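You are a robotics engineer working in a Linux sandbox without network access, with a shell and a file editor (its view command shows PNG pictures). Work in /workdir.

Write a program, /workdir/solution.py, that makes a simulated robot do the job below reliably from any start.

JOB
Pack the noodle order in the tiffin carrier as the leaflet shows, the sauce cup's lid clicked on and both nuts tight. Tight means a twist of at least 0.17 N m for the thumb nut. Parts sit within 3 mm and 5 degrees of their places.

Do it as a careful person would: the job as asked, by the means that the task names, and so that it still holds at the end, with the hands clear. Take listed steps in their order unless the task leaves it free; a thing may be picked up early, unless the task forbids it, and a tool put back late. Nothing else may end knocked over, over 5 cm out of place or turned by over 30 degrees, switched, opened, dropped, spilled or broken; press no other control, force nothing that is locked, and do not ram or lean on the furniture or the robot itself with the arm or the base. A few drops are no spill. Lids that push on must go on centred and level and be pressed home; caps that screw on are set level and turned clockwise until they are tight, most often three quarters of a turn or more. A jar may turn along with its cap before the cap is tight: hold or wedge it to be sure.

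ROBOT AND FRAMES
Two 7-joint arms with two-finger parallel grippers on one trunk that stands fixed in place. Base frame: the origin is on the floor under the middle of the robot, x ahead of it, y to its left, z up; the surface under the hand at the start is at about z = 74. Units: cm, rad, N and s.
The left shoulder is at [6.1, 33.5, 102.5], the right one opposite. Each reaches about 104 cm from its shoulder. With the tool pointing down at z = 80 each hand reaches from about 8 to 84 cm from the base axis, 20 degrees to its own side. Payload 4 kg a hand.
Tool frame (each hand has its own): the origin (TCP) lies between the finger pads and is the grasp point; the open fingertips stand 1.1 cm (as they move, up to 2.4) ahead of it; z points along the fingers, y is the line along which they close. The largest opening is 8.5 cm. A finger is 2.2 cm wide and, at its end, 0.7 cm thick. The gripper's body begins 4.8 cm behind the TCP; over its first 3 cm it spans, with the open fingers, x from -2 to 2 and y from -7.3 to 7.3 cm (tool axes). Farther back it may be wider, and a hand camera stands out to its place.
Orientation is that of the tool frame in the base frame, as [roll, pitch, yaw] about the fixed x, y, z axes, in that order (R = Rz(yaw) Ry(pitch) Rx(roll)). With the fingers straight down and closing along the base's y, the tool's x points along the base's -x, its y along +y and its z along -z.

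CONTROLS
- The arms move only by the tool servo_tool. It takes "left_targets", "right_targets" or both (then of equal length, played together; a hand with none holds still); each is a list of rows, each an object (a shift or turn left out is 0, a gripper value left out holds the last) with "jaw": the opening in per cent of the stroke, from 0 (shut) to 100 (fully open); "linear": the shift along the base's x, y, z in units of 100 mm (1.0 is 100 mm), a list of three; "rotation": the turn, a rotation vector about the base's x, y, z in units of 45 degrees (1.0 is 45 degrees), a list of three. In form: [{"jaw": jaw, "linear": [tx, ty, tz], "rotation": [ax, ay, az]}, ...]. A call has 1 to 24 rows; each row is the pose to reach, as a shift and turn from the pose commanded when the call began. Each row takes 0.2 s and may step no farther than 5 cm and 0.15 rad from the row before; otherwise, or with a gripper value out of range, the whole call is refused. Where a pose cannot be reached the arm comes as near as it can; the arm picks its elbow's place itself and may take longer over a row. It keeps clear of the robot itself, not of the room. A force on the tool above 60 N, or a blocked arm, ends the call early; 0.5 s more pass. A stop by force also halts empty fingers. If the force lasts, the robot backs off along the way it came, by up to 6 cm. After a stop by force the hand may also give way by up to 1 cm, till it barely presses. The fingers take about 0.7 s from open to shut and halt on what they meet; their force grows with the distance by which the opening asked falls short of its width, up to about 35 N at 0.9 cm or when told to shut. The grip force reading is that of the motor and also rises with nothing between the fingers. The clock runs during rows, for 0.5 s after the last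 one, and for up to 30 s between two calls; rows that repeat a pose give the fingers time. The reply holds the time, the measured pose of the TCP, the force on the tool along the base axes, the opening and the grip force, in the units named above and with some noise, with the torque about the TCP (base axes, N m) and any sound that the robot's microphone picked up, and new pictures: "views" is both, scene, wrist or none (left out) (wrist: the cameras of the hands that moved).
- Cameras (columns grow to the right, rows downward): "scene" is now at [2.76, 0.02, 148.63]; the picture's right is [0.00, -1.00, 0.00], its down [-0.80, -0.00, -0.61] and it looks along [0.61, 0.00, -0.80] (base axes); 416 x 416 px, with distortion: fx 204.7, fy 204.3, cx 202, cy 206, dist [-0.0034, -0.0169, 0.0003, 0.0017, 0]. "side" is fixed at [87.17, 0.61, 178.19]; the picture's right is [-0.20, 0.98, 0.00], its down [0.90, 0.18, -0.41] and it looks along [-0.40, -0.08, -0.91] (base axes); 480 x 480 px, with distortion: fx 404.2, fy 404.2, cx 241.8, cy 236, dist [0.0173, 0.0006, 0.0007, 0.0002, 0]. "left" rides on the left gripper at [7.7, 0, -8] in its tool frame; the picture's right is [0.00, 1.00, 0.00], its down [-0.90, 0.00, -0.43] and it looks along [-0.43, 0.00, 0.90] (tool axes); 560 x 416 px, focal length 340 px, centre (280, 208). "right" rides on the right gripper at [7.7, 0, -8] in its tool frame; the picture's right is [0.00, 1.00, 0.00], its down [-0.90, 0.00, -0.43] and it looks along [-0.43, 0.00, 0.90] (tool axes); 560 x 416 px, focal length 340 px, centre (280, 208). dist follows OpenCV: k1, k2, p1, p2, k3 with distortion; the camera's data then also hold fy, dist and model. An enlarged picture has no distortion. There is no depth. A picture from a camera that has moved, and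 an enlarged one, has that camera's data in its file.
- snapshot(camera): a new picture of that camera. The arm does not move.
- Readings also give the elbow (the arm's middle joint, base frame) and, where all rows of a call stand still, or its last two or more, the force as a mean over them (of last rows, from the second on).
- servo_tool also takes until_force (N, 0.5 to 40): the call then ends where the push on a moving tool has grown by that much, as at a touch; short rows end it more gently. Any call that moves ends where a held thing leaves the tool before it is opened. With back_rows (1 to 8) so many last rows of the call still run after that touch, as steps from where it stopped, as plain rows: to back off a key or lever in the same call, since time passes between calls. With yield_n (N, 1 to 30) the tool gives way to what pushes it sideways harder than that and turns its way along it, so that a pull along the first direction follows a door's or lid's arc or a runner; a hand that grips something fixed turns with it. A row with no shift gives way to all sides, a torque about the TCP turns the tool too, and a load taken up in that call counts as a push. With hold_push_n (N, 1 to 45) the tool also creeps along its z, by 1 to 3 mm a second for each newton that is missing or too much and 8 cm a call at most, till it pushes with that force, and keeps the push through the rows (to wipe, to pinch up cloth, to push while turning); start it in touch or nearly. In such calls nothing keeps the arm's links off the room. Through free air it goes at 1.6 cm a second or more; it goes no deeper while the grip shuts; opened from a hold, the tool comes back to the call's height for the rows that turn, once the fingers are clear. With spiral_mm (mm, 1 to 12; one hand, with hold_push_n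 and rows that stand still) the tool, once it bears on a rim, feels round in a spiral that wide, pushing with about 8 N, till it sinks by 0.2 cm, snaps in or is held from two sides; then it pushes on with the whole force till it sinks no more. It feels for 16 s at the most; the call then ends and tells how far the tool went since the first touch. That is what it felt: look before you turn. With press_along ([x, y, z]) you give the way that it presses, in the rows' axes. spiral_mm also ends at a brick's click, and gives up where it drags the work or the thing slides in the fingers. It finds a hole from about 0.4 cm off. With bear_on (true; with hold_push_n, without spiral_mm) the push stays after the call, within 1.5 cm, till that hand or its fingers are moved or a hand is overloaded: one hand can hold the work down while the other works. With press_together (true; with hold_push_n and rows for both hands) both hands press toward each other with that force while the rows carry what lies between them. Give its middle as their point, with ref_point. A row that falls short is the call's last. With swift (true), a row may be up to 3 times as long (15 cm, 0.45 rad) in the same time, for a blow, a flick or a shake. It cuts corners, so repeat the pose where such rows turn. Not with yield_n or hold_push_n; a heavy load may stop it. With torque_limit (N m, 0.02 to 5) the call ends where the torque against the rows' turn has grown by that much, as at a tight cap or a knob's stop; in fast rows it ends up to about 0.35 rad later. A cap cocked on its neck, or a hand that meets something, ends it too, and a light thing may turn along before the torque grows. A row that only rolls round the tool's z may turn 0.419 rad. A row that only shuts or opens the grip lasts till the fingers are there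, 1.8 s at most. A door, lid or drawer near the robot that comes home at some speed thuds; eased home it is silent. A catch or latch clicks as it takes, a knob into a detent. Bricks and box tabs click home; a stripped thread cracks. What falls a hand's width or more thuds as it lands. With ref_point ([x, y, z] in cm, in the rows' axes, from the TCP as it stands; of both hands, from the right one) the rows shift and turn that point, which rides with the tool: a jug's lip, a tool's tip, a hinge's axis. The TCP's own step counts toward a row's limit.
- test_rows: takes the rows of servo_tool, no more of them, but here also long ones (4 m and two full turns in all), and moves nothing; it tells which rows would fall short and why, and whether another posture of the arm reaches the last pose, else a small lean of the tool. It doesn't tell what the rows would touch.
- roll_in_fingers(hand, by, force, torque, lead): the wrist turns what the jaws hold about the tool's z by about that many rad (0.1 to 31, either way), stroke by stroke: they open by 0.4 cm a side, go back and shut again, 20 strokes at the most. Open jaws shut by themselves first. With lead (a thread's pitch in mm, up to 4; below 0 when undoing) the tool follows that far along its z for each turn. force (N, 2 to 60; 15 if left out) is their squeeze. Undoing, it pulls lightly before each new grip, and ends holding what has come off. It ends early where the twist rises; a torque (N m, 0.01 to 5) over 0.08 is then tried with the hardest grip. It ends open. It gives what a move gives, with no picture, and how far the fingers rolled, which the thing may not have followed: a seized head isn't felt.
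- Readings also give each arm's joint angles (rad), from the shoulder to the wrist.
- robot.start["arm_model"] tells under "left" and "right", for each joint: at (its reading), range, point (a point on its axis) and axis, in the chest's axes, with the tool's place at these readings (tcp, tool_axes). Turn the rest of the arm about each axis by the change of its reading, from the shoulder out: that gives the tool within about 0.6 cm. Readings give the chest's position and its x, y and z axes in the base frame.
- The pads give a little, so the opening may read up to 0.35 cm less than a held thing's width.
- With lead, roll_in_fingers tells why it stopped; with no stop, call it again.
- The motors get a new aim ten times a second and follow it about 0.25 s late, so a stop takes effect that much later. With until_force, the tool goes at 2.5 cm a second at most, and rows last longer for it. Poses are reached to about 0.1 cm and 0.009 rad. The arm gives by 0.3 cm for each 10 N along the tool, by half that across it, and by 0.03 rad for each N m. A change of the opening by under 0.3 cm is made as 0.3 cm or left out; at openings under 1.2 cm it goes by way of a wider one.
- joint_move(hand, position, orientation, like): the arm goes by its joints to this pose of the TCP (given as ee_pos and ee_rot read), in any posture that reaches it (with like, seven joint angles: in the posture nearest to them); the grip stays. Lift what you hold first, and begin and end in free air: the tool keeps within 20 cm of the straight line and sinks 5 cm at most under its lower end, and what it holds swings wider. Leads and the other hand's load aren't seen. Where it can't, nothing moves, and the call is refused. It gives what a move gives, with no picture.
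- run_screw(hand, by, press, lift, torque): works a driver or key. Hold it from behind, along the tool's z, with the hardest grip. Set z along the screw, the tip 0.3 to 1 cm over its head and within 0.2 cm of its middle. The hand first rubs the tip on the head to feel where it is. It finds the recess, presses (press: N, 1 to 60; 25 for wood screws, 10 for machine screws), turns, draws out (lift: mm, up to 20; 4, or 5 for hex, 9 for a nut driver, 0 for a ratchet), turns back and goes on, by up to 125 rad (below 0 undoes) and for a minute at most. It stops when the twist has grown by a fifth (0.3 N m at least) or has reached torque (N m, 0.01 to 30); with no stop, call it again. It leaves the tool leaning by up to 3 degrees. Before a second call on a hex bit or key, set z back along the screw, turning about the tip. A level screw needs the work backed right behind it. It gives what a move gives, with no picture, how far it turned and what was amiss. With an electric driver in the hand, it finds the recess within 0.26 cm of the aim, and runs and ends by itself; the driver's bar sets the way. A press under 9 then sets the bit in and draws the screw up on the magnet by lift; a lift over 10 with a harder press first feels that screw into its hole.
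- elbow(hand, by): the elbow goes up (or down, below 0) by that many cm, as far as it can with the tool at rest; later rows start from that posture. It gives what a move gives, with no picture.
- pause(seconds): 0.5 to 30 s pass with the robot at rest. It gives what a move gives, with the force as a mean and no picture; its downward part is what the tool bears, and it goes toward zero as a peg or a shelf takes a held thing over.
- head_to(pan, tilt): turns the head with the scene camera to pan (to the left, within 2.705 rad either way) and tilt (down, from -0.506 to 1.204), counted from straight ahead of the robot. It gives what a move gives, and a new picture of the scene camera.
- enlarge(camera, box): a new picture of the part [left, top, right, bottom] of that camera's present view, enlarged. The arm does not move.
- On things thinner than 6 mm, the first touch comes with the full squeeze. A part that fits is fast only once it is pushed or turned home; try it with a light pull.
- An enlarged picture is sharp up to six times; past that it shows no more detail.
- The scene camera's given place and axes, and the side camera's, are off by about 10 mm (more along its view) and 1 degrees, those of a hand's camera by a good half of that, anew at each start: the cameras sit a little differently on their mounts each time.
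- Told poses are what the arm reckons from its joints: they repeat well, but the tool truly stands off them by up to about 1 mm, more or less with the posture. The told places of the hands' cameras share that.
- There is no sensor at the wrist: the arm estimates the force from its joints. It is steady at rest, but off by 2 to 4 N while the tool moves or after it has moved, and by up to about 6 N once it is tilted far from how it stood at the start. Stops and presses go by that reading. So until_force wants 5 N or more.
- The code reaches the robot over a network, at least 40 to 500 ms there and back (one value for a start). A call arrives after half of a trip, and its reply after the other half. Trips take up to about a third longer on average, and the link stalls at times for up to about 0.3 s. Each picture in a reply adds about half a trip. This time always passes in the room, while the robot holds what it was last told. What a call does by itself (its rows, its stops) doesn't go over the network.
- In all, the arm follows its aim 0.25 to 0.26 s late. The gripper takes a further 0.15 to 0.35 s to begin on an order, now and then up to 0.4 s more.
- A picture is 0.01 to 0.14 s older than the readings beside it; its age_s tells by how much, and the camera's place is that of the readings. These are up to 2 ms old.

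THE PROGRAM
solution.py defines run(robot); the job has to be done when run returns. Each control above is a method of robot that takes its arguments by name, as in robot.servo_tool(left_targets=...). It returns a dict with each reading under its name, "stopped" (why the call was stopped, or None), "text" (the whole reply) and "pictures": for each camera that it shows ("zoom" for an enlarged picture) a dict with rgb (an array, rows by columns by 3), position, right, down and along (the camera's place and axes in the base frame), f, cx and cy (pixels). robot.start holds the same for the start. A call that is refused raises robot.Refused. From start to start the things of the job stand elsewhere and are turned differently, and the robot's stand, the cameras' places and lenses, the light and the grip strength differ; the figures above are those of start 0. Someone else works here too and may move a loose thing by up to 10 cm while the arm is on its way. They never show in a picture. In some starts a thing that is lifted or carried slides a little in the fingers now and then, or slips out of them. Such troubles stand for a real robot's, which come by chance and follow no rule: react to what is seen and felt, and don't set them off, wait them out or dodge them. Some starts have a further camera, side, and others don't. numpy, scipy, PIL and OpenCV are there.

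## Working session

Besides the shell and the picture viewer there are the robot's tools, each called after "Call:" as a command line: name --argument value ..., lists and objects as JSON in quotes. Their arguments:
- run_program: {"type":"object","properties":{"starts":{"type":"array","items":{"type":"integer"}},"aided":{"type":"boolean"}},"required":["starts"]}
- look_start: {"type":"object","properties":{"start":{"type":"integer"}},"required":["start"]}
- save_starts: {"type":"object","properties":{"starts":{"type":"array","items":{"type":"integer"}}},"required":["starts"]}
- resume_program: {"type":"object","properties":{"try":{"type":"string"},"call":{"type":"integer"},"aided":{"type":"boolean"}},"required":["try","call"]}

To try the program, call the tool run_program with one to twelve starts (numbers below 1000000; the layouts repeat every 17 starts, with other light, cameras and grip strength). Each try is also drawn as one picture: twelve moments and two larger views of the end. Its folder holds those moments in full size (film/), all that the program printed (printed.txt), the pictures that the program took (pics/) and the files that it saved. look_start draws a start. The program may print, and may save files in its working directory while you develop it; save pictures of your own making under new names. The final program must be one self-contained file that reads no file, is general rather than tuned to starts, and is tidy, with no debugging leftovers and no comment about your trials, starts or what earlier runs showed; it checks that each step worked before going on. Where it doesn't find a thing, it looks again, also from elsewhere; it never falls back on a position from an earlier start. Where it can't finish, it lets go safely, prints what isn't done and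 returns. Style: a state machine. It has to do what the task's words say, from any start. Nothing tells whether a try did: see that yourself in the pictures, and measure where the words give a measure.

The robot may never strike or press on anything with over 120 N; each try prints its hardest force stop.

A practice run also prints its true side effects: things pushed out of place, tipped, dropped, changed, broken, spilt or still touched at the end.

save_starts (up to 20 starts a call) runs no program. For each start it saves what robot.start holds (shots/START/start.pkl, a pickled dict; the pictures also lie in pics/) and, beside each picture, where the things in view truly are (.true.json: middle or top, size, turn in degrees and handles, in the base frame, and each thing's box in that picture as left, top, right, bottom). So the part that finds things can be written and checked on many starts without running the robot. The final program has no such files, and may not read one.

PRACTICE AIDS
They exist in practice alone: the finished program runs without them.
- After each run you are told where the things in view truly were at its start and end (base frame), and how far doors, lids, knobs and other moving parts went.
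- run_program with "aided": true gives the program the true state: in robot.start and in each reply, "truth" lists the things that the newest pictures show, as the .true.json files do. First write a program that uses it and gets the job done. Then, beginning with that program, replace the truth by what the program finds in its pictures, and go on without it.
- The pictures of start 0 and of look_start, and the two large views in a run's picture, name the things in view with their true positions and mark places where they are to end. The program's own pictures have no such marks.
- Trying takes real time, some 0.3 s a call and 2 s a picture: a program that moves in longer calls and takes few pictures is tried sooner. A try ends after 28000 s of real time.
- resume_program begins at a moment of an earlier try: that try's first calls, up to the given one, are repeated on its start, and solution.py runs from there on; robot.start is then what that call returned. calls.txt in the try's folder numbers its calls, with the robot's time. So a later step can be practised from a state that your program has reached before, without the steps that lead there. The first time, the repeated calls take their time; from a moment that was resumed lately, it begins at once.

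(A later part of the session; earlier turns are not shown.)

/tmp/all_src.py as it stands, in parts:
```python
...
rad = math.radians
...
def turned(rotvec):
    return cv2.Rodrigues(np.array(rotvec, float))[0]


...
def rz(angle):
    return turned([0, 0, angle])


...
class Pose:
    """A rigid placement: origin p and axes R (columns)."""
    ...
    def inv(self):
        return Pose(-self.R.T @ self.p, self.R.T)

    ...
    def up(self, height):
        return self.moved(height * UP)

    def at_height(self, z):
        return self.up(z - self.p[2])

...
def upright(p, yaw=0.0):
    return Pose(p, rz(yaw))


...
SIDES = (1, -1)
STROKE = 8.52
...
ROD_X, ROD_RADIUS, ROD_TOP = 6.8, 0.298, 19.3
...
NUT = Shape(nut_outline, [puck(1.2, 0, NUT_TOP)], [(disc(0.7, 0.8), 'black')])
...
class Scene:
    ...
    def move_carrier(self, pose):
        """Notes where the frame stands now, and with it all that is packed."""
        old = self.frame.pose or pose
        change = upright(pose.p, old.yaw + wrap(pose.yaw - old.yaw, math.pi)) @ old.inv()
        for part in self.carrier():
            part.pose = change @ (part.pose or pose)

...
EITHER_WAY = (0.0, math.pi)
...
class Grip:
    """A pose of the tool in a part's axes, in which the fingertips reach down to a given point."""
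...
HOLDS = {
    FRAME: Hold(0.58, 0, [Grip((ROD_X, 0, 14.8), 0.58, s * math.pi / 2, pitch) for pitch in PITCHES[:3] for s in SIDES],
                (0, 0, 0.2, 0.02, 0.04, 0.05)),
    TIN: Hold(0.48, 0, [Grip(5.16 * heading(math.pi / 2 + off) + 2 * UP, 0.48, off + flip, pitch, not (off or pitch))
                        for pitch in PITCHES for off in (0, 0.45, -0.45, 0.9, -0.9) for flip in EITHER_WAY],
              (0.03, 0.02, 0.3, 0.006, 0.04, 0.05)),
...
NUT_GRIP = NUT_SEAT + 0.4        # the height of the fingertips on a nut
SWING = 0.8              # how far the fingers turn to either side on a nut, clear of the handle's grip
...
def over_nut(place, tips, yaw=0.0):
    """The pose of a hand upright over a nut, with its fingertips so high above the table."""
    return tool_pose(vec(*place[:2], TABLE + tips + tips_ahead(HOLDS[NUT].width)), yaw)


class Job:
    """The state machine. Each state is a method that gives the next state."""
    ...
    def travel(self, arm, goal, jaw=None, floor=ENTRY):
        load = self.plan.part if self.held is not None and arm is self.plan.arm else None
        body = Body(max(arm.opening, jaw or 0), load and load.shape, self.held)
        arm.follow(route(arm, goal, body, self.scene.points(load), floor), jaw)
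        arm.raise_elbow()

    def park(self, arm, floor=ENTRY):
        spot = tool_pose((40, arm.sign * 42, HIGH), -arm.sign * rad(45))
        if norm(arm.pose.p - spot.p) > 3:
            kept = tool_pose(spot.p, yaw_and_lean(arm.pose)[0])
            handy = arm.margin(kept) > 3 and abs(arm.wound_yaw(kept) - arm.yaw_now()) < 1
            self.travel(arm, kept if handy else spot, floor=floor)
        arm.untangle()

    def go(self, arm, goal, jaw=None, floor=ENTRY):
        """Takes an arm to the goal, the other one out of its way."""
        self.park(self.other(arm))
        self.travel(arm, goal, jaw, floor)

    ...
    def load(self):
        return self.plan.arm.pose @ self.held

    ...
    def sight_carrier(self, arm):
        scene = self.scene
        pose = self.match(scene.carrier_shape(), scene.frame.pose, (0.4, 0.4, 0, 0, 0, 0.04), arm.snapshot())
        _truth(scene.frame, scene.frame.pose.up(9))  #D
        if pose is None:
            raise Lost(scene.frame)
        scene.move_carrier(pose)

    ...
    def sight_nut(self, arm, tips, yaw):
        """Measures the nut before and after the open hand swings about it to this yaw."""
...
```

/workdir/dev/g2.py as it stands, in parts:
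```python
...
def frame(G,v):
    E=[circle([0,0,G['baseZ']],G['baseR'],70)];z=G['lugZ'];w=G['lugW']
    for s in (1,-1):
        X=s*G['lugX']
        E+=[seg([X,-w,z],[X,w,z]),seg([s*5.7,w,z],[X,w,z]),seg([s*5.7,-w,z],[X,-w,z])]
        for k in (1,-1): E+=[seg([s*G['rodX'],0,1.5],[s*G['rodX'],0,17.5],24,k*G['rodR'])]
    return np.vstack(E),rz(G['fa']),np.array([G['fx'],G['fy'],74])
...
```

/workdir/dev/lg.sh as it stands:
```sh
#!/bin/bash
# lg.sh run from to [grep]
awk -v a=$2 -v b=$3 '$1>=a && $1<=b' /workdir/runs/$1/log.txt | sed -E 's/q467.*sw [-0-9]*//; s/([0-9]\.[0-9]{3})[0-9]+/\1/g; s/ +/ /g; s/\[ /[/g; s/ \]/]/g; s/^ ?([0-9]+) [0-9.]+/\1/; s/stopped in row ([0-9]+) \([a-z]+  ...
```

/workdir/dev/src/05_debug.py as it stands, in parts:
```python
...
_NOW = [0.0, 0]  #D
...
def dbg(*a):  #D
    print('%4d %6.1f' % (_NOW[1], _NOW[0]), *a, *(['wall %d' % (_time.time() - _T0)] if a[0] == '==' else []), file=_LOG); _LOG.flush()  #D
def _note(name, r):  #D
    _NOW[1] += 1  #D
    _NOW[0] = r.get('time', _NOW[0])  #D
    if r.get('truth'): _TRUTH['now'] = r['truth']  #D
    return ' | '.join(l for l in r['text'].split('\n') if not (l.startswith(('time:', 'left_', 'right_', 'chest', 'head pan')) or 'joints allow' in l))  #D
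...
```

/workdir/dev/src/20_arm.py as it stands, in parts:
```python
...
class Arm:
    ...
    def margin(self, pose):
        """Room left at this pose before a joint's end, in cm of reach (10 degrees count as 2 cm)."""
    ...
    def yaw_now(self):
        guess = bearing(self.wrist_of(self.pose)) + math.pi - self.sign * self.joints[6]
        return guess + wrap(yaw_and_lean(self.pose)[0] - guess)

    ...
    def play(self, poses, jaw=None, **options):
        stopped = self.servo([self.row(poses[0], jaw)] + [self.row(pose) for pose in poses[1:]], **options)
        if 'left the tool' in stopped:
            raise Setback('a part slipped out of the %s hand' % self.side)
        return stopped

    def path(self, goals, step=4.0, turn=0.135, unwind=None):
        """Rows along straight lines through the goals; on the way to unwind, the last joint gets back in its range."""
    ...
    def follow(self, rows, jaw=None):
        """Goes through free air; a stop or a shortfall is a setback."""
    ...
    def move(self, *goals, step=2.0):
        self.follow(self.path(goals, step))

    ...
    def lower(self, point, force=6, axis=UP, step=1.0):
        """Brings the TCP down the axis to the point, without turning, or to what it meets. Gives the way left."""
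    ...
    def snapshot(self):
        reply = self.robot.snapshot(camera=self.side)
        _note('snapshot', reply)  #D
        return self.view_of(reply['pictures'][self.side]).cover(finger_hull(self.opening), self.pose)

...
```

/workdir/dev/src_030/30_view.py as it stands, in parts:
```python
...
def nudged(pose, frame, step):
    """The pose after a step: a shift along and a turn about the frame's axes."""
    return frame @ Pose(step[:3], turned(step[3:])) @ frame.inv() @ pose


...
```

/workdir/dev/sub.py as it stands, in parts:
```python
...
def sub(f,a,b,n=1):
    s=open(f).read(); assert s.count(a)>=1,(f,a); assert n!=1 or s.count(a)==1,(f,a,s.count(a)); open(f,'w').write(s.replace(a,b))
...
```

```bash
cd /workdir/dev; cp -r src src_031; cat build.py; cat sub.py; cat > /tmp/e.py <<'E'
from sub import *
sub('30_view.py','''    return frame @ Pose(step[:3], turned(step[3:])) @ frame.inv() @ pose
''','''    turn = turned(frame.R @ step[3:])
    return Pose(frame(step[:3]) + turn @ (pose.p - frame.p), turn @ pose.R)
''')
E
cd src; ../py /tmp/e.py; cd ..; cat > st.py <<'E'
# st.py run [call]: list the dumped states, or print the harness header for one
import pickle,sys
f=open('/workdir/runs/%s/states.pkl'%sys.argv[1],'rb');S=[]
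while True:
    try: S.append(pickle.load(f))
    except EOFError: break
if len(sys.argv)<3:
    print([(s['call'],round(s['time']),sum(s['done'])) for s in S])
else:
    s=[s for s in S if s['call']==int(sys.argv[2])][-1]
    print('_STATE = %r'%s)
    print('''
def resumed(robot):
    J = Job(robot); P = lambda q: q and Pose(q[0], Rotation.from_matrix(np.array(q[1])).as_matrix())
    for part, (pose, packed) in zip(J.scene.parts, _STATE['parts']): part.pose, part.packed = P(pose), packed
    for step, done in zip(J.steps, _STATE['done']): step.done = done
    for arm, m in zip(J.arms, _STATE['mounts']): arm.mount, arm.calibrated, arm.pad_jobs = P(m), True, []
    J.scene.covered = np.array(_STATE['covered']); _NOW[1] = _STATE['call']
    return J
''')
E
python3 st.py 031_start46; python3 st.py 031_start48;  sed -n '724,728p' ../runs/031_start46/calls.txt; ../dev/lg.sh 031_start46 722 728
```

```text
import sys,glob,re
# build.py [final] [test.py]
final='final' in sys.argv
extra=[a for a in sys.argv[1:] if a.endswith('.py')]
s=''.join(open(f).read() for f in sorted(glob.glob('/workdir/dev/src/*.py'))+extra)
if final:
    s='\n'.join(l for l in s.split('\n') if not l.rstrip().endswith('#D'))
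    s=re.sub(r'\n{4,}','\n\n\n',s).strip('\n')+'\n'
open('/workdir/solution.py','w').write(s)
compile(s,'solution.py','exec')
import os
os.chdir('/workdir/dev/src')
def sub(f,a,b,n=1):
    s=open(f).read(); assert s.count(a)>=1,(f,a); assert n!=1 or s.count(a)==1,(f,a,s.count(a)); open(f,'w').write(s.replace(a,b))
def between(f,a,b,new):
    s=open(f).read(); i=s.index(a); j=s.index(b,i+len(a)); open(f,'w').write(s[:i]+new+s[j:])
[(32, 52, 0), (51, 98, 0), (64, 129, 0), (69, 140, 0), (69, 140, 1), (94, 188, 2), (112, 218, 3), (138, 261, 4), (156, 291, 5), (182, 331, 6), (192, 352, 6), (198, 361, 6), (207, 379, 6), (231, 414, 6), (250, 457, 7), (268, 491, 8), (274, 500, 9), (292, 528, 10), (319, 571, 11), (330, 596, 11), (349, 628, 12), (355, 643, 12), (360, 658, 12), (379, 690, 13), (452, 862, 13), (457, 873, 13), (530, 1042, 13), (535, 1054, 13), (569, 1131, 14), (644, 1316, 14), (649, 1328, 14), (720, 1489, 14), (726, 1502, 14), (782, 1627, 15), (835, 1735, 16)]
[(76, 168, 0), (97, 227, 0), (97, 227, 1), (122, 270, 2), (141, 302, 2), (160, 349, 3), (184, 384, 4), (195, 409, 4), (214, 440, 5), (242, 481, 6), (271, 529, 7), (290, 556, 8), (296, 564, 9), (314, 590, 10), (341, 628, 11), (365, 663, 12), (375, 684, 12), (399, 717, 13), (473, 886, 13), (478, 896, 13), (544, 1047, 14), (620, 1218, 14), (626, 1228, 14), (705, 1405, 14), (709, 1412, 14), (782, 1578, 14), (786, 1584, 14), (848, 1694, 15), (905, 1809, 16)]
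724 1498.7 s servo_tool
725 1502.5 s servo_tool
726 1502.7 s snapshot
727 1508.8 s servo_tool
728 1509.0 s snapshot
722 r elbow [57.98 -1.96 105.46] yaw -44.7 F [0.5 -1.3 1.3] op 8.51 0.1 
724 r [61.27 -7.56 105.46] yaw -153.8 F [-0.8 0.7 0.1] op 8.51 0.0 
725 r [64.27 -12.81 105.42] yaw 105.2 F [0. 0.1 1.3] op 8.51 0.1 
726 candidate frame <62.46 -6.53 74.00 yaw 89.8 tilt 0.0> 0.49 
726 candidate frame <55.67 -14.46 74.00 yaw 10.3 tilt 0.0> 0.16 
726 candidate frame <57.94 -5.98 74.00 yaw 73.1 tilt 0.0> 0.12 clash
726 candidate frame <55.32 -1.38 74.00 yaw 72.7 tilt 0.0> 0.08 
726 candidate frame <73.86 4.78 74.00 yaw 108.0 tilt 0.0> 0.02 
726 == TIGHTEN second nut
727 r [62.4 -13.28 97.12] yaw -90.1 F [0.5 -0.9 1.] op 8.51 0.1 
728 match 0.63 <62.53 -6.53 74.00 yaw -89.5 tilt 0.0> moved [0.07 -0. -0.] [-0. 0. 0.66]
728 match 0.62 <62.53 -6.53 74.00 yaw -89.5 tilt 0.0> moved [0.07 -0. -0.] [-0. -0. 0.67]
728 TRUTH tiffin frame [62.5, -6.6, 83.6] 90.0 0 [74.0, 93.3]
```

```bash
cd /workdir/dev; python3 st.py 031_start46 726 > h46.py; cat > xlib.py <<'E'

def probe(J, label=''):
    r = J.arms[0].robot.snapshot(camera='scene'); _note('snapshot', r)
    T = {t['name']: t for t in r['truth']}; f = T['tiffin frame']
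    N = sorted([t for t in r['truth'] if t['name'] == 'thumb nut'], key=lambda t: t['centre'][1])
    rel = lambda n: '%4.1f %4.1f' % tuple(T[n]['centre'][i] - f['centre'][i] for i in (0, 1)) if n in T else '-'
    dbg('PROBE %-22s' % label, 'fr %s %s |' % (f['centre'][:2], f['yaw']), ' '.join('%s %4d %.1f' % ('RL'[k], n['yaw'], n['foot_top_z'][0]) for k, n in enumerate(N)),
        '| n %s c %s s %s' % (rel('noodle nest'), rel('chilli sauce cup'), rel('meatball skewer')), '| h %s/%s' % (T['carrying handle']['tilt'], T['carrying handle']['foot_top_z'][0]))
    return f['yaw'], [n['yaw'] for n in N]


class Nut:
    def __init__(self, J, side, fork):
        self.J = J; J.step = step = J.steps[-1 if side > 0 else -2]
        scene, nut = J.scene, step.part
        self.turner, self.holder = turner, holder = J.arms[::side]
        self.nut, self.fork = nut, fork
        hold, rod, place = HOLDS[NUT], scene.rod(step.side), J.place().p
        self.across = across = max((scene.frame.pose.yaw + flip for flip in EITHER_WAY),
                     key=lambda yaw: min(turner.margin(over_nut(place, 19, yaw + s * SWING)) for s in SIDES))
        J.go(turner, over_nut(place, 20.7, across), STROKE)
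        J.sight_carrier(turner)
        nut.pose = J.place().at_height(nut.pose.p[2])
        J.sight_nut(turner, 20.7, across - SWING)
        if fork:
            fork = scene.frame.pose @ Grip((-rod * ROD_X, 0, NUT_GRIP), hold.narrow, math.pi * (rod < 0), -0.5).pose
            J.travel(holder, fork.up(3), hold.narrow)
            holder.lower(fork.p)
        turner.lower(over_nut(nut.pose.p, NUT_GRIP).p)

    def grip(self, opening=0):
        hold = HOLDS[NUT]
        self.J.sight_nut(self.turner, NUT_GRIP, self.across + SWING)
        self.turner.grip(hold.width + 0.4, hold.width, opening, at=over_nut(self.nut.pose.p, NUT_GRIP, self.across + SWING))

    def turn(self, angle, rate=0.075, torque=None):
        arm = self.turner; before = arm.yaw_now()
        turns = np.linspace(0, angle, round(angle / rate) + 1)[1:][:24]
        s = arm.play([Pose(arm.pose.p, rz(-t) @ arm.pose.R) for t in turns], **(dict(torque_limit=torque) if torque else {}))
        return math.degrees(before - arm.yaw_now()), bool(s)

    def release(self):
        self.turner.grip(HOLDS[NUT].narrow)

    def leave(self):
        for arm in (self.turner, self.holder)[:1 + self.fork]:
            arm.move(arm.pose.up(2.5))
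        self.J.park(self.holder)
E
cat > x1.py <<'E'

def run(robot):
    J = resumed(robot)
    probe(J, 'start')
    for side in (-1, 1, -1):
        N = Nut(J, side, False); y0 = probe(J, 'side %d' % side)[0]
        moved = False
        for k in range(9):
            N.grip()
            for j in range(4):
                d, _ = N.turn(0.39)
                y = probe(J, 'stroke %d turned %.0f' % (k, d))[0]
                moved = abs((y - y0 + 90) % 180 - 90) >= 3
                if moved: break
            N.release()
            if moved: break
        N.leave()
    probe(J, 'end')
E
python3 build.py h46.py xlib.py x1.py
```

```text
(no output)
```

Call:
resume_program --try "031_start46" --call 725 --aided true

```text
start 46: the program ran to its end; ended at 2014 s after 376 calls; force stops 0; side effects: none; picture: runs/032_start46/film.png
truly, at the start (base frame, cm): tiffin frame middle [65.3, -11.1, 83.6], turned 20.0 degrees; green tin middle [50.8, 12.5, 76.6], turned -149.0 degrees; yellow tin middle [67.2, -29.4, 76.6], turned -93.0 degrees; red tin middle [68.8, 12.3, 76.6], turned 84.0 degrees; meatball skewer middle [48.5, -10.7, 76.1], turned -7.0 degrees; noodle nest middle [58.0, -42.0, 75.4], turned 85.0 degrees; chilli sauce cup middle [68.8, -45.4, 75.4], turned -99.0 degrees; tiffin lid middle [49.5, -30.7, 75.2], turned -104.0 degrees; carrying handle middle [83.0, 26.3, 77.5], turned -173.0 degrees; cup lid middle [48.5, -45.0, 74.5], turned 14.0 degrees; thumb nut middle [83.2, -48.3, 74.7], turned 48.0 degrees; thumb nut middle [85.5, -39.0, 74.7], turned -27.0 degrees; serving board middle [48.6, -8.2, 74.4], turned -94.0 degrees
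truly, at the end (base frame, cm): tiffin frame middle [62.6, -6.3, 83.6], turned 86.0 degrees; green tin middle [62.8, -6.3, 77.4], turned 85.0 degrees; yellow tin middle [62.6, -6.4, 82.2], turned 86.0 degrees; red tin middle [62.7, -6.4, 87.0], turned 85.0 degrees; meatball skewer middle [62.8, -6.4, 76.8], turned -94.0 degrees; noodle nest middle [63.3, -6.1, 81.7], turned 50.0 degrees; chilli sauce cup middle [63.4, -6.2, 86.5], turned -44.0 degrees; tiffin lid middle [62.7, -6.5, 90.2], turned -109.0 degrees; carrying handle middle [62.7, -6.3, 93.4], turned 86.0 degrees; cup lid middle [63.4, -6.2, 87.8], turned -22.0 degrees; thumb nut middle [62.1, -13.1, 92.7], turned 27.0 degrees; thumb nut middle [63.2, 0.4, 92.7], turned 15.0 degrees; serving board middle [48.6, -8.2, 74.4], turned -94.0 degrees; leaflet middle [89.5, -7.6, 87.3], turned -86.0 degrees; noodle tray middle [62.0, 61.5, 74.9], turned -90.0 degrees
```

```bash
cd /workdir; grep PROBE runs/032_start46/log.txt | cut -c1-5,19-170 | sed 's/  */ /g'
```

```text
 727 start fr [62.5, -6.6] 90.0 | R -76 92.1 L -59 92.1 | n -0.1 0.0 c 0.1 0.1 s 0.2 0.0 | h 0/89.9
 734 side -1 fr [62.5, -6.6] 90.0 | R -76 92.1 L -59 92.1 | n -0.1 0.0 c 0.1 0.1 s 0.2 0.0 | h 0/89.9
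 740 stroke 0 turned 23 fr [62.5, -6.6] 90.0 | R -99 92.1 L -59 92.1 | n -0.1 0.0 c 0.1 0.1 s 0.2 0.0 | h 0/89.9
 742 stroke 0 turned 22 fr [62.5, -6.6] 90.0 | R -122 92.1 L -59 92.1 | n -0.1 0.0 c 0.1 0.1 s 0.2 0.0 | h 0/89.9
 744 stroke 0 turned 22 fr [62.5, -6.6] 90.0 | R -144 92.1 L -59 92.1 | n -0.1 0.0 c 0.1 0.1 s 0.2 0.0 | h 0/89.9
 746 stroke 0 turned 22 fr [62.5, -6.6] 90.0 | R -167 92.1 L -59 92.1 | n -0.1 0.0 c 0.1 0.1 s 0.2 0.0 | h 0/89.9
 753 stroke 1 turned 23 fr [62.5, -6.6] 90.0 | R 171 92.1 L -59 92.1 | n -0.1 0.0 c 0.1 0.1 s 0.2 0.0 | h 0/89.9
 755 stroke 1 turned 22 fr [62.5, -6.6] 90.0 | R 148 92.1 L -59 92.1 | n -0.1 0.0 c 0.1 0.1 s 0.2 0.0 | h 0/89.9
 757 stroke 1 turned 22 fr [62.5, -6.6] 90.0 | R 126 92.1 L -59 92.1 | n -0.1 0.0 c 0.1 0.1 s 0.2 0.0 | h 0/89.9
 759 stroke 1 turned 22 fr [62.5, -6.6] 90.0 | R 104 92.1 L -59 92.1 | n -0.1 0.0 c 0.1 0.1 s 0.2 0.0 | h 0/89.9
 766 stroke 2 turned 22 fr [62.5, -6.6] 90.0 | R 81 92.1 L -59 92.1 | n -0.1 0.0 c 0.1 0.1 s 0.2 0.0 | h 0/89.9
 768 stroke 2 turned 23 fr [62.5, -6.6] 90.0 | R 59 92.1 L -59 92.1 | n -0.1 0.0 c 0.1 0.1 s 0.2 0.0 | h 0/89.9
 770 stroke 2 turned 22 fr [62.5, -6.6] 90.0 | R 36 92.1 L -59 92.1 | n -0.1 0.0 c 0.1 0.1 s 0.2 0.0 | h 0/89.9
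 772 stroke 2 turned 22 fr [62.5, -6.6] 90.0 | R 13 92.1 L -59 92.1 | n -0.1 0.0 c 0.1 0.1 s 0.2 0.0 | h 0/89.9
 779 stroke 3 turned 23 fr [62.5, -6.6] 90.0 | R -9 92.0 L -59 92.1 | n -0.1 0.0 c 0.1 0.1 s 0.2 0.0 | h 0/89.9
 781 stroke 3 turned 22 fr [62.5, -6.6] 90.0 | R -31 92.0 L -59 92.1 | n -0.1 0.0 c 0.1 0.1 s 0.2 0.0 | h 0/89.9
 783 stroke 3 turned 22 fr [62.5, -6.6] 90.0 | R -53 92.0 L -59 92.1 | n -0.1 0.0 c 0.1 0.1 s 0.2 0.0 | h 0/89.9
 785 stroke 3 turned 23 fr [62.5, -6.6] 90.0 | R -76 92.0 L -59 92.1 | n -0.1 0.0 c 0.1 0.1 s 0.2 0.0 | h 0/89.9
 792 stroke 4 turned 22 fr [62.5, -6.6] 90.0 | R -99 92.0 L -59 92.1 | n -0.1 0.0 c 0.1 0.1 s 0.2 0.0 | h 0/89.9
 794 stroke 4 turned 22 fr [62.5, -6.6] 90.0 | R -121 92.0 L -59 92.1 | n -0.1 0.0 c 0.1 0.1 s 0.2 0.0 | h 0/89.9
 796 stroke 4 turned 22 fr [62.5, -6.6] 90.0 | R -144 92.0 L -59 92.1 | n -0.1 0.0 c 0.1 0.1 s 0.2 0.0 | h 0/89.9
 798 stroke 4 turned 22 fr [62.5, -6.6] 90.0 | R -167 92.0 L -59 92.1 | n -0.1 0.0 c 0.1 0.1 s 0.2 0.0 | h 0/89.9
 805 stroke 5 turned 22 fr [62.5, -6.6] 90.0 | R 171 92.0 L -59 92.1 | n -0.1 0.0 c 0.1 0.1 s 0.2 0.0 | h 0/89.9
 807 stroke 5 turned 22 fr [62.5, -6.6] 90.0 | R 149 92.0 L -59 92.1 | n -0.1 0.0 c 0.1 0.1 s 0.2 0.0 | h 0/89.9
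 809 stroke 5 turned 22 fr [62.5, -6.6] 90.0 | R 127 92.0 L -59 92.1 | n -0.1 0.0 c 0.1 0.1 s 0.2 0.0 | h 0/89.9
 811 stroke 5 turned 22 fr [62.5, -6.6] 90.0 | R 105 92.0 L -59 92.1 | n -0.1 0.0 c 0.1 0.1 s 0.2 0.0 | h 0/89.9
 818 stroke 6 turned 22 fr [62.5, -6.6] 90.0 | R 82 92.0 L -59 92.1 | n -0.1 0.0 c 0.1 0.1 s 0.2 0.0 | h 0/89.9
 820 stroke 6 turned 22 fr [62.5, -6.6] 90.0 | R 60 92.0 L -59 92.1 | n -0.1 0.0 c 0.1 0.0 s 0.2 0.0 | h 0/89.9
 822 stroke 6 turned 22 fr [62.5, -6.6] 90.0 | R 39 92.0 L -59 92.1 | n -0.1 0.0 c 0.1 0.0 s 0.2 0.0 | h 0/89.9
 824 stroke 6 turned 23 fr [62.5, -6.6] 90.0 | R 38 92.0 L -59 92.1 | n -0.1 0.0 c 0.1 0.0 s 0.2 0.0 | h 0/89.9
 831 stroke 7 turned 23 fr [62.5, -6.6] 90.0 | R 38 92.0 L -59 92.1 | n -0.1 0.0 c 0.1 0.0 s 0.2 0.0 | h 0/89.9
 833 stroke 7 turned 22 fr [62.5, -6.6] 90.0 | R 34 92.0 L -59 92.1 | n -0.1 0.0 c 0.1 0.0 s 0.2 0.0 | h 0/89.9
 835 stroke 7 turned 22 fr [62.5, -6.6] 90.0 | R 34 92.0 L -59 92.1 | n -0.1 0.0 c 0.1 0.0 s 0.2 0.0 | h 0/89.9
 837 stroke 7 turned 23 fr [62.5, -6.6] 89.0 | R 31 92.0 L -59 92.1 | n -0.1 0.0 c 0.1 0.0 s 0.2 0.0 | h 0/89.9
 844 stroke 8 turned 22 fr [62.5, -6.6] 89.0 | R 31 92.0 L -59 92.1 | n -0.1 0.0 c 0.1 0.0 s 0.2 0.0 | h 0/89.9
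 846 stroke 8 turned 22 fr [62.6, -6.3] 86.0 | R 26 92.0 L -63 92.1 | n -0.1 0.0 c 0.1 0.0 s 0.1 -0.1 | h 1/89.9
 857 side 1 fr [62.6, -6.4] 87.0 | R 27 92.0 L -61 92.1 | n -0.1 0.0 c 0.1 0.0 s 0.1 -0.1 | h 0/89.9
 863 stroke 0 turned 22 fr [62.6, -6.4] 87.0 | R 27 92.0 L -84 92.0 | n -0.1 0.0 c 0.1 0.0 s 0.2 -0.1 | h 0/89.9
 865 stroke 0 turned 23 fr [62.6, -6.4] 87.0 | R 27 92.0 L -106 92.0 | n -0.1 0.0 c 0.1 0.0 s 0.2 -0.1 | h 0/89.9
 867 stroke 0 turned 22 fr [62.6, -6.4] 87.0 | R 28 92.0 L -128 92.0 | n -0.1 0.0 c 0.1 0.0 s 0.2 -0.1 | h 0/89.9
 869 stroke 0 turned 22 fr [62.6, -6.4] 87.0 | R 28 92.0 L -150 92.0 | n -0.1 0.0 c 0.1 0.0 s 0.2 -0.1 | h 0/89.9
 876 stroke 1 turned 22 fr [62.6, -6.4] 87.0 | R 28 92.0 L -172 92.0 | n -0.1 0.0 c 0.1 0.0 s 0.2 -0.1 | h 0/89.9
 878 stroke 1 turned 22 fr [62.6, -6.4] 87.0 | R 28 92.0 L 166 92.0 | n -0.1 0.0 c 0.1 0.0 s 0.2 -0.1 | h 0/89.9
 880 stroke 1 turned 22 fr [62.6, -6.4] 87.0 | R 28 92.0 L 143 92.0 | n -0.1 0.0 c 0.1 0.0 s 0.2 -0.1 | h 0/89.9
 882 stroke 1 turned 22 fr [62.6, -6.4] 87.0 | R 28 92.0 L 121 92.0 | n -0.1 0.0 c 0.1 0.0 s 0.2 -0.1 | h 0/89.9
 889 stroke 2 turned 22 fr [62.6, -6.4] 87.0 | R 28 92.0 L 114 92.0 | n -0.1 0.0 c 0.1 0.0 s 0.2 -0.1 | h 0/89.9
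 891 stroke 2 turned 22 fr [62.6, -6.4] 87.0 | R 28 92.0 L 93 92.0 | n -0.1 0.0 c 0.1 0.0 s 0.2 -0.1 | h 0/89.9
 893 stroke 2 turned 22 fr [62.6, -6.4] 87.0 | R 28 92.0 L 72 92.0 | n -0.1 0.0 c 0.1 0.0 s 0.2 -0.1 | h 0/89.9
 895 stroke 2 turned 22 fr [62.6, -6.4] 87.0 | R 28 92.0 L 52 92.0 | n 0.0 0.0 c 0.2 0.0 s 0.2 -0.1 | h 0/89.9
 902 stroke 3 turned 22 fr [62.6, -6.4] 87.0 | R 29 92.0 L 44 92.0 | n 0.4 0.2 c 0.5 0.1 s 0.2 0.0 | h 0/89.9
 904 stroke 3 turned 23 fr [62.6, -6.4] 87.0 | R 29 92.0 L 31 92.0 | n 0.6 0.2 c 0.6 0.2 s 0.2 0.0 | h 0/89.9
 906 stroke 3 turned 23 fr [62.6, -6.3] 87.0 | R 29 92.0 L 28 92.0 | n 0.7 0.2 c 0.8 0.2 s 0.2 -0.1 | h 0/89.9
 908 stroke 3 turned 22 fr [62.6, -6.3] 87.0 | R 29 92.0 L 26 92.0 | n 0.7 0.2 c 0.8 0.2 s 0.2 -0.1 | h 0/89.9
 915 stroke 4 turned 22 fr [62.6, -6.3] 87.0 | R 29 92.0 L 23 92.0 | n 0.7 0.2 c 0.8 0.2 s 0.2 -0.1 | h 0/89.9
 917 stroke 4 turned 22 fr [62.6, -6.3] 87.0 | R 29 92.0 L 22 92.0 | n 0.7 0.2 c 0.8 0.2 s 0.2 -0.1 | h 0/89.9
 919 stroke 4 turned 23 fr [62.6, -6.3] 87.0 | R 29 92.0 L 21 92.0 | n 0.7 0.2 c 0.8 0.2 s 0.2 -0.1 | h 0/89.9
 921 stroke 4 turned 22 fr [62.6, -6.3] 87.0 | R 29 92.0 L 20 92.0 | n 0.7 0.2 c 0.8 0.2 s 0.2 -0.1 | h 0/89.9
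 928 stroke 5 turned 22 fr [62.6, -6.3] 87.0 | R 29 92.0 L 20 92.0 | n 0.7 0.2 c 0.8 0.2 s 0.2 -0.1 | h 0/89.9
 930 stroke 5 turned 22 fr [62.6, -6.3] 87.0 | R 29 92.0 L 19 92.0 | n 0.7 0.2 c 0.8 0.2 s 0.2 -0.1 | h 0/89.9
 932 stroke 5 turned 23 fr [62.6, -6.3] 87.0 | R 29 92.0 L 19 92.0 | n 0.7 0.2 c 0.8 0.2 s 0.2 -0.1 | h 0/89.9
 934 stroke 5 turned 22 fr [62.6, -6.3] 87.0 | R 29 92.0 L 18 92.0 | n 0.7 0.2 c 0.8 0.2 s 0.2 -0.1 | h 0/89.9
 941 stroke 6 turned 22 fr [62.6, -6.3] 87.0 | R 29 92.0 L 18 92.0 | n 0.7 0.2 c 0.8 0.2 s 0.2 -0.1 | h 0/89.9
 943 stroke 6 turned 23 fr [62.6, -6.3] 87.0 | R 29 92.0 L 18 92.0 | n 0.7 0.2 c 0.8 0.2 s 0.2 -0.1 | h 0/89.9
 945 stroke 6 turned 22 fr [62.6, -6.3] 87.0 | R 29 92.0 L 17 92.0 | n 0.7 0.2 c 0.8 0.2 s 0.2 -0.1 | h 0/89.9
 947 stroke 6 turned 22 fr [62.6, -6.3] 87.0 | R 29 92.0 L 17 92.0 | n 0.7 0.2 c 0.8 0.2 s 0.2 -0.1 | h 0/89.9
 954 stroke 7 turned 22 fr [62.6, -6.3] 87.0 | R 29 92.0 L 17 92.0 | n 0.7 0.2 c 0.8 0.2 s 0.2 -0.1 | h 0/89.9
 956 stroke 7 turned 23 fr [62.6, -6.3] 87.0 | R 29 92.0 L 17 92.0 | n 0.7 0.2 c 0.8 0.2 s 0.2 -0.1 | h 0/89.9
 958 stroke 7 turned 22 fr [62.6, -6.3] 87.0 | R 29 92.0 L 16 92.0 | n 0.7 0.2 c 0.8 0.2 s 0.2 -0.1 | h 0/89.9
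 960 stroke 7 turned 22 fr [62.6, -6.3] 87.0 | R 29 92.0 L 16 92.0 | n 0.7 0.2 c 0.8 0.2 s 0.2 -0.1 | h 0/89.9
 967 stroke 8 turned 22 fr [62.6, -6.3] 86.0 | R 29 92.0 L 16 92.0 | n 0.7 0.2 c 0.8 0.2 s 0.2 -0.1 | h 0/89.9
 969 stroke 8 turned 23 fr [62.6, -6.3] 86.0 | R 29 92.0 L 16 92.0 | n 0.7 0.2 c 0.8 0.2 s 0.2 -0.1 | h 0/89.9
 971 stroke 8 turned 22 fr [62.6, -6.3] 86.0 | R 29 92.0 L 16 92.0 | n 0.7 0.2 c 0.8 0.2 s 0.2 -0.1 | h 0/89.9
 973 stroke 8 turned 22 fr [62.6, -6.3] 86.0 | R 29 92.0 L 15 92.0 | n 0.7 0.2 c 0.8 0.2 s 0.2 -0.1 | h 0/89.9
 983 side -1 fr [62.6, -6.3] 86.0 | R 29 92.0 L 15 92.0 | n 0.7 0.2 c 0.8 0.2 s 0.2 -0.1 | h 0/89.9
 989 stroke 0 turned 23 fr [62.6, -6.3] 86.0 | R 28 92.0 L 15 92.0 | n 0.7 0.2 c 0.8 0.1 s 0.2 -0.1 | h 0/89.9
 991 stroke 0 turned 22 fr [62.6, -6.3] 86.0 | R 28 92.0 L 15 92.0 | n 0.7 0.2 c 0.8 0.1 s 0.2 -0.1 | h 0/89.9
 993 stroke 0 turned 23 fr [62.6, -6.3] 86.0 | R 28 92.0 L 15 92.0 | n 0.7 0.2 c 0.8 0.1 s 0.2 -0.1 | h 0/89.9
 995 stroke 0 turned 22 fr [62.6, -6.3] 86.0 | R 28 92.0 L 15 92.0 | n 0.7 0.2 c 0.8 0.1 s 0.2 -0.1 | h 0/89.9
1002 stroke 1 turned 22 fr [62.6, -6.3] 86.0 | R 28 92.0 L 15 92.0 | n 0.7 0.2 c 0.8 0.1 s 0.2 -0.1 | h 0/89.9
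1004 stroke 1 turned 22 fr [62.6, -6.3] 86.0 | R 28 92.0 L 15 92.0 | n 0.7 0.2 c 0.8 0.1 s 0.2 -0.1 | h 0/89.9
1006 stroke 1 turned 23 fr [62.6, -6.3] 86.0 | R 28 92.0 L 15 92.0 | n 0.7 0.2 c 0.8 0.1 s 0.2 -0.1 | h 0/89.9
1008 stroke 1 turned 22 fr [62.6, -6.3] 86.0 | R 28 92.0 L 15 92.0 | n 0.7 0.2 c 0.8 0.1 s 0.2 -0.1 | h 0/89.9
1015 stroke 2 turned 23 fr [62.6, -6.3] 86.0 | R 28 92.0 L 15 92.0 | n 0.7 0.2 c 0.8 0.1 s 0.2 -0.1 | h 0/89.9
1017 stroke 2 turned 22 fr [62.6, -6.3] 86.0 | R 28 92.0 L 15 92.0 | n 0.7 0.2 c 0.8 0.1 s 0.2 -0.1 | h 0/89.9
1019 stroke 2 turned 23 fr [62.6, -6.3] 86.0 | R 28 92.0 L 15 92.0 | n 0.7 0.2 c 0.8 0.1 s 0.2 -0.1 | h 0/89.9
1021 stroke 2 turned 22 fr [62.6, -6.3] 86.0 | R 28 92.0 L 15 92.0 | n 0.7 0.2 c 0.8 0.1 s 0.2 -0.1 | h 0/89.9
1028 stroke 3 turned 22 fr [62.6, -6.3] 86.0 | R 28 92.0 L 15 92.0 | n 0.7 0.2 c 0.8 0.1 s 0.2 -0.1 | h 0/89.9
1030 stroke 3 turned 22 fr [62.6, -6.3] 86.0 | R 28 92.0 L 15 92.0 | n 0.7 0.2 c 0.8 0.1 s 0.2 -0.1 | h 0/89.9
1032 stroke 3 turned 23 fr [62.6, -6.3] 86.0 | R 28 92.0 L 15 92.0 | n 0.7 0.2 c 0.8 0.1 s 0.2 -0.1 | h 0/89.9
1034 stroke 3 turned 22 fr [62.6, -6.3] 86.0 | R 28 92.0 L 15 92.0 | n 0.7 0.2 c 0.8 0.1 s 0.2 -0.1 | h 0/89.9
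1041 stroke 4 turned 22 fr [62.6, -6.3] 86.0 | R 28 92.0 L 15 92.0 | n 0.7 0.2 c 0.8 0.1 s 0.2 -0.1 | h 0/89.9
1043 stroke 4 turned 22 fr [62.6, -6.3] 86.0 | R 28 92.0 L 15 92.0 | n 0.7 0.2 c 0.8 0.1 s 0.2 -0.1 | h 0/89.9
1045 stroke 4 turned 22 fr [62.6, -6.3] 86.0 | R 28 92.0 L 15 92.0 | n 0.7 0.2 c 0.8 0.1 s 0.2 -0.1 | h 0/89.9
1047 stroke 4 turned 22 fr [62.6, -6.3] 86.0 | R 28 92.0 L 15 92.0 | n 0.7 0.2 c 0.8 0.1 s 0.2 -0.1 | h 0/89.9
1054 stroke 5 turned 22 fr [62.6, -6.3] 86.0 | R 28 92.0 L 15 92.0 | n 0.7 0.2 c 0.8 0.1 s 0.2 -0.1 | h 0/89.9
1056 stroke 5 turned 22 fr [62.6, -6.3] 86.0 | R 28 92.0 L 15 92.0 | n 0.7 0.2 c 0.8 0.1 s 0.2 -0.1 | h 0/89.9
1058 stroke 5 turned 23 fr [62.6, -6.3] 86.0 | R 28 92.0 L 15 92.0 | n 0.7 0.2 c 0.8 0.1 s 0.2 -0.1 | h 0/89.9
1060 stroke 5 turned 22 fr [62.6, -6.3] 86.0 | R 28 92.0 L 15 92.0 | n 0.7 0.2 c 0.8 0.1 s 0.2 -0.1 | h 0/89.9
1067 stroke 6 turned 22 fr [62.6, -6.3] 86.0 | R 28 92.0 L 15 92.0 | n 0.7 0.2 c 0.8 0.1 s 0.2 -0.1 | h 0/89.9
1069 stroke 6 turned 22 fr [62.6, -6.3] 86.0 | R 27 92.0 L 15 92.0 | n 0.7 0.2 c 0.8 0.1 s 0.2 -0.1 | h 0/89.9
1071 stroke 6 turned 23 fr [62.6, -6.3] 86.0 | R 27 92.0 L 15 92.0 | n 0.7 0.2 c 0.8 0.1 s 0.2 -0.1 | h 0/89.9
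1073 stroke 6 turned 22 fr [62.6, -6.3] 86.0 | R 27 92.0 L 15 92.0 | n 0.7 0.2 c 0.8 0.1 s 0.2 -0.1 | h 0/89.9
1080 stroke 7 turned 22 fr [62.6, -6.3] 86.0 | R 27 92.0 L 15 92.0 | n 0.7 0.2 c 0.8 0.1 s 0.2 -0.1 | h 0/89.9
1082 stroke 7 turned 22 fr [62.6, -6.3] 86.0 | R 27 92.0 L 15 92.0 | n 0.7 0.2 c 0.8 0.1 s 0.2 -0.1 | h 0/89.9
1084 stroke 7 turned 23 fr [62.6, -6.3] 86.0 | R 27 92.0 L 15 92.0 | n 0.7 0.2 c 0.8 0.1 s 0.2 -0.1 | h 0/89.9
1086 stroke 7 turned 22 fr [62.6, -6.3] 86.0 | R 27 92.0 L 15 92.0 | n 0.7 0.2 c 0.8 0.1 s 0.2 -0.1 | h 0/89.9
1093 stroke 8 turned 22 fr [62.6, -6.3] 86.0 | R 27 92.0 L 15 92.0 | n 0.7 0.2 c 0.8 0.1 s 0.2 -0.1 | h 0/89.9
1095 stroke 8 turned 22 fr [62.6, -6.3] 86.0 | R 27 92.0 L 15 92.0 | n 0.7 0.2 c 0.8 0.1 s 0.2 -0.1 | h 0/89.9
1097 stroke 8 turned 23 fr [62.6, -6.3] 86.0 | R 27 92.0 L 15 92.0 | n 0.7 0.2 c 0.8 0.1 s 0.2 -0.1 | h 0/89.9
1099 stroke 8 turned 22 fr [62.6, -6.3] 86.0 | R 27 92.0 L 15 92.0 | n 0.7 0.2 c 0.8 0.1 s 0.2 -0.1 | h 0/89.9
1102 end fr [62.6, -6.3] 86.0 | R 27 92.0 L 15 92.0 | n 0.7 0.2 c 0.8 0.1 s 0.2 -0.1 | h 0/89.9
```

```bash
cd /workdir; head -3 runs/032_start46/calls.txt; tail -2 runs/032_start46/calls.txt; sed -n '846,858p' runs/032_start46/calls.txt | tr '\n' ';'; echo; L=1 dev/lg.sh 032_start46 845 858 | grep -v 'TRUTH\|PROBE'; L=1 dev/lg.sh 032_start46 883 908 | grep -v 'TRUTH\|PROBE'; L=1 dev/lg.sh 032_start46 819 845 | grep -v 'TRUTH\|PROBE'
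```

```text
1 5.3 s servo_tool
2 10.4 s servo_tool
3 12.8 s servo_tool
1100 2013.7 s servo_tool
1101 2013.9 s snapshot
846 1667.5 s servo_tool;847 1668.9 s servo_tool;848 1671.8 s servo_tool;849 1675.2 s servo_tool;850 1678.5 s servo_tool;851 1678.8 s snapshot;852 1679.4 s enlarge;853 1681.9 s servo_tool;854 1682.2 s enlarge;855 1684.5 s servo_tool;856 1684.7 s snapshot;857 1685.1 s enlarge;858 1688.8 s servo_tool;
845 r [62.22 -13.19 94.91] yaw -88.3 lean [0.28 0.21] F [-4.5 0.4 0.5] Tz 0.24 op 2.37 21.7 
847 r [62.43 -13.32 94.8] yaw -88.8 lean [0.28 0.1] F [-1.6 -0.71 0.64] Tz -0.04 op 3.29 0.0 
848 r [62.36 -13.37 97.31] yaw -88.8 lean [0.28 0.1] F [-1.3 0.2 1.2] Tz -0.15 op 3.29 0.1 
849 r [40.03 -42.02 106.03] yaw -88.8 lean [-0.17 -0.21] F [-0.3 -0.7 0.8] Tz -0.02 op 3.29 0.1 
850 l [51.73 20.24 101.35] yaw 176.4 lean [0.33 0.21] F [-0.3 1.3 -0.4] Tz 0.13 op 8.47 0.1 
851 l [62.39 0.29 97.03] yaw 90.8 lean [-0.29 0.49] F [-0.9 0.8 -0.2] Tz 0.07 op 8.47 0.1 
852 match 0.60 <62.72 -6.57 74.00 yaw -92.1 tilt 0.0> moved [0.19 -0.03 -0.] [0. 0. -2.56]
852 match 0.61 <62.82 -6.54 74.00 yaw -91.2 tilt 0.0> moved [0.29 -0.01 0.] [0. -0. -1.61]
854 l [63. 0.25 97.19] yaw 44.6 lean [-0.31 -0.14] F [-0.2 0.1 -0.4] Tz -0.08 op 3.33 0.0 
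855 match 0.71 <62.98 0.39 92.19 yaw -92.1 tilt 0.0> moved [0.01 0.16 -0.01] [-0. 0. 0.]
855 match 0.73 <62.98 0.40 92.18 yaw -92.1 tilt 0.0> moved [0.01 0.17 -0.02] [0. 0. 0.]
856 l [62.99 0.41 94.8] yaw 44.7 lean [-0.23 -0.06] F [0.4 0.6 -0.4] Tz 0.07 op 3.33 0.1 
883 l [62.96 0.37 94.87] yaw 47.3 lean [-0.18 -0.19] F [1.01 0.54 -0.54] Tz 0.04 op 3.33 0.1 
885 l [62.97 0.46 94.83] yaw 136.1 lean [0.23 -0.06] F [0.3 0.4 -0.9] Tz 0.10 op 3.33 0.0 
886 match 0.78 <62.98 0.41 92.14 yaw -92.1 tilt 0.0> moved [-0. -0.01 0.01] [-0. 0. 0.]
887 l [63.02 0.39 94.83] yaw 136.4 lean [-0.23 0.06] F [-0.44 0.96 0.18] Tz 0.13 op 2.41 21.0 
888 l [63. 0.36 94.83] yaw 114.3 lean [0.04 -0.08] F [-0.3 1.4 -0.1] Tz 0.26 op 2.29 19.4 
890 l [62.99 0.37 94.83] yaw 92.0 lean [-0.12 0.2] F [0.2 -0.8 0.] Tz 0.02 op 2.29 19.1 
892 l [62.98 0.38 94.82] yaw 69.8 lean [0.03 0.09] F [0. 0.1 1.3] Tz 0.28 op 2.33 19.2 
894 l [63.01 0.39 94.81] yaw 47.3 lean [0.22 0.07] F [0.2 1.8 0.3] Tz -0.01 op 2.33 20.0 
896 l [63.01 0.39 94.81] yaw 46.8 lean [0.19 -0.05] F [0.62 1.57 -0.05] Tz -0.07 op 3.26 0.2 
898 l [62.97 0.43 94.84] yaw 136.5 lean [-0.34 -0.31] F [-0.2 0.4 -1.] Tz -0.01 op 3.26 0.1 
899 match 0.84 <63.04 0.42 92.12 yaw -92.1 tilt 0.0> moved [0.05 0.01 -0.02] [-0. 0. -0.]
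900 l [63.05 0.37 94.9] yaw 136.4 lean [0.18 0.06] F [-0.37 -0.04 0.] Tz -0.05 op 2.41 22.2 
901 l [63.05 0.36 94.9] yaw 114.1 lean [0.22 0.2] F [1.7 -2.7 -0.1] Tz 0.17 op 2.29 22.0 
903 l [63.04 0.35 94.88] yaw 91.6 lean [0.22 0.21] F [-1. -1.4 0.6] Tz 0.12 op 2.37 21.5 
905 l [63.04 0.38 94.88] yaw 69.0 lean [0.38 -0.12] F [-1.3 -1.7 -0.1] Tz -0.07 op 2.33 22.2 
907 l [63.01 0.41 94.88] yaw 47.0 lean [0.15 -0.17] F [-1.8 1.9 0.7] Tz 0.03 op 2.41 21.7 
819 r [62.45 -13.33 94.84] yaw -88.7 lean [0.06 0.09] F [-0.5 0.7 0.6] Tz 0.13 op 2.33 21.2 
821 r [62.46 -13.36 94.84] yaw -110.9 lean [0.18 0.15] F [-0.9 -1.3 1.1] Tz 0.19 op 2.33 20.9 
823 r [62.45 -13.37 94.84] yaw -133.7 lean [-0.06 0.18] F [0.6 -1.1 0.9] Tz -0.03 op 2.37 21.5 
825 r [62.45 -13.38 94.85] yaw -133.7 lean [-0.14 0.26] F [0.83 -1.1 0.8] Tz -0.08 op 3.29 0.1 
827 r [62.45 -13.35 94.91] yaw -44.3 lean [0.23 -0.06] F [-1.8 -1. 0.2] Tz 0.12 op 3.29 0.0 
828 match 0.80 <62.45 -13.36 92.02 yaw -89.5 tilt 0.0> moved [0. 0.01 0.01] [-0. 0. -0.]
829 r [62.43 -13.37 94.81] yaw -44.3 lean [0.23 -0.06] F [-1.6 -0.9 1.43] Tz 0.15 op 2.37 22.0 
830 r [62.43 -13.35 94.79] yaw -66.9 lean [0.14 0.1] F [0.2 -0.1 1.7] Tz 0.07 op 2.33 21.6 
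832 r [62.45 -13.37 94.79] yaw -88.9 lean [0.29 0.04] F [1.1 -0.8 0.7] Tz 0.07 op 2.41 21.7 
834 r [62.45 -13.36 94.79] yaw -111.1 lean [0.3 -0.02] F [-0.7 -2.1 1.] Tz 0.19 op 2.29 21.4 
836 r [62.43 -13.36 94.77] yaw -133.8 lean [0.15 -0.01] F [-2.7 0.9 -0.6] Tz 0.13 op 2.41 22.3 
838 r [62.45 -13.37 94.78] yaw -133.8 lean [0.15 -0.01] F [-0.81 0.5 -0.62] Tz 0.08 op 3.33 0.0 
840 r [62.49 -13.4 94.89] yaw -44.5 lean [-0.06 -0.1] F [-1.7 -0.9 0.1] Tz -0.08 op 3.33 0.1 
841 match 0.87 <62.42 -13.38 92.02 yaw -89.5 tilt 0.0> moved [-0.03 -0.02 0.] [0. -0. -0.]
842 r [62.39 -13.32 94.76] yaw -44.2 lean [-0.1 -0.06] F [-0.94 0.1 -0.25] Tz 0.02 op 2.33 22.1 
843 r [62.42 -13.35 94.82] yaw -66.5 lean [-0.04 0.08] F [-1.1 -0.8 0.9] Tz 0.12 op 2.37 22.3 
845 r [62.22 -13.19 94.91] yaw -88.3 lean [0.28 0.21] F [-4.5 0.4 0.5] Tz 0.24 op 2.37 21.7 
```

```bash
cd /workdir/dev; cat >> xlib.py <<'E'

    def back_to(self, yaw):
        hold = HOLDS[NUT]
        for k in range(3):
            need = math.radians((yaw - probe(self.J, 'undo')[1][self.turner.sign > 0] + 90) % 360 - 90)
            if need < 0.15: break
            self.J.sight_nut(self.turner, NUT_GRIP, self.across - SWING)
            self.turner.grip(hold.width + 0.4, hold.width, 0, at=over_nut(self.nut.pose.p, NUT_GRIP, self.across - SWING))
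            arm = self.turner; need = min(need, 1.55)
            arm.play([Pose(arm.pose.p, rz(t) @ arm.pose.R) for t in np.linspace(0, need, math.ceil(need / 0.38) + 1)[1:]])
            self.release()
        self.turner.follow(self.turner.path([over_nut(self.nut.pose.p, NUT_GRIP, self.across - SWING)]))


def at882(robot):
    J = resumed(robot); _NOW[1] = 882
    J.scene.move_carrier(upright((62.62, -6.4, 74), rad(-93)))
    J.arms[0].move(J.arms[0].pose.up(3))
    return J
E
cat > x2.py <<'E'

def run(robot):
    J = at882(robot)
    N = Nut(J, 1, True)
    for name, rate in (('fast', 0.39), ('medium', 0.19), ('slow', 0.075), ('fast', 0.39)):
        probe(J, '== ' + name)
        for k in range(3):
            N.grip(); d, _ = N.turn(1.55, rate); N.release()
            probe(J, 'turned %.0f' % d)
        N.back_to(121)
    probe(J, 'end')
E
python3 build.py h46.py xlib.py x2.py
```

```text
(no output)
```

Call:
resume_program --try "032_start46" --call 882 --aided true

```text
start 46: the program ran to its end; ended at 2006 s after 187 calls; force stops 0; side effects: tf nut0 is still touched; picture: runs/033_start46/film.png
truly, at the start (base frame, cm): tiffin frame middle [65.3, -11.1, 83.6], turned 20.0 degrees; green tin middle [50.8, 12.5, 76.6], turned -149.0 degrees; yellow tin middle [67.2, -29.4, 76.6], turned -93.0 degrees; red tin middle [68.8, 12.3, 76.6], turned 84.0 degrees; meatball skewer middle [48.5, -10.7, 76.1], turned -7.0 degrees; noodle nest middle [58.0, -42.0, 75.4], turned 85.0 degrees; chilli sauce cup middle [68.8, -45.4, 75.4], turned -99.0 degrees; tiffin lid middle [49.5, -30.7, 75.2], turned -104.0 degrees; carrying handle middle [83.0, 26.3, 77.5], turned -173.0 degrees; cup lid middle [48.5, -45.0, 74.5], turned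 14.0 degrees; thumb nut middle [83.2, -48.3, 74.7], turned 48.0 degrees; thumb nut middle [85.5, -39.0, 74.7], turned -27.0 degrees; serving board middle [48.6, -8.2, 74.4], turned -94.0 degrees
truly, at the end (base frame, cm): tiffin frame middle [62.7, -6.2, 83.6], turned 84.0 degrees; green tin middle [62.9, -6.1, 77.4], turned 84.0 degrees; yellow tin middle [62.7, -6.2, 82.2], turned 84.0 degrees; red tin middle [62.8, -6.3, 87.0], turned 83.0 degrees; tiffin lid middle [62.8, -6.4, 90.2], turned -110.0 degrees; carrying handle middle [62.8, -6.2, 93.4], turned 84.0 degrees; thumb nut middle [62.0, -13.0, 92.7], turned 38.0 degrees; thumb nut middle [63.5, 0.6, 92.7], turned 121.0 degrees; serving board middle [48.6, -8.2, 74.4], turned -94.0 degrees; leaflet middle [89.5, -7.6, 87.3], turned -86.0 degrees
```

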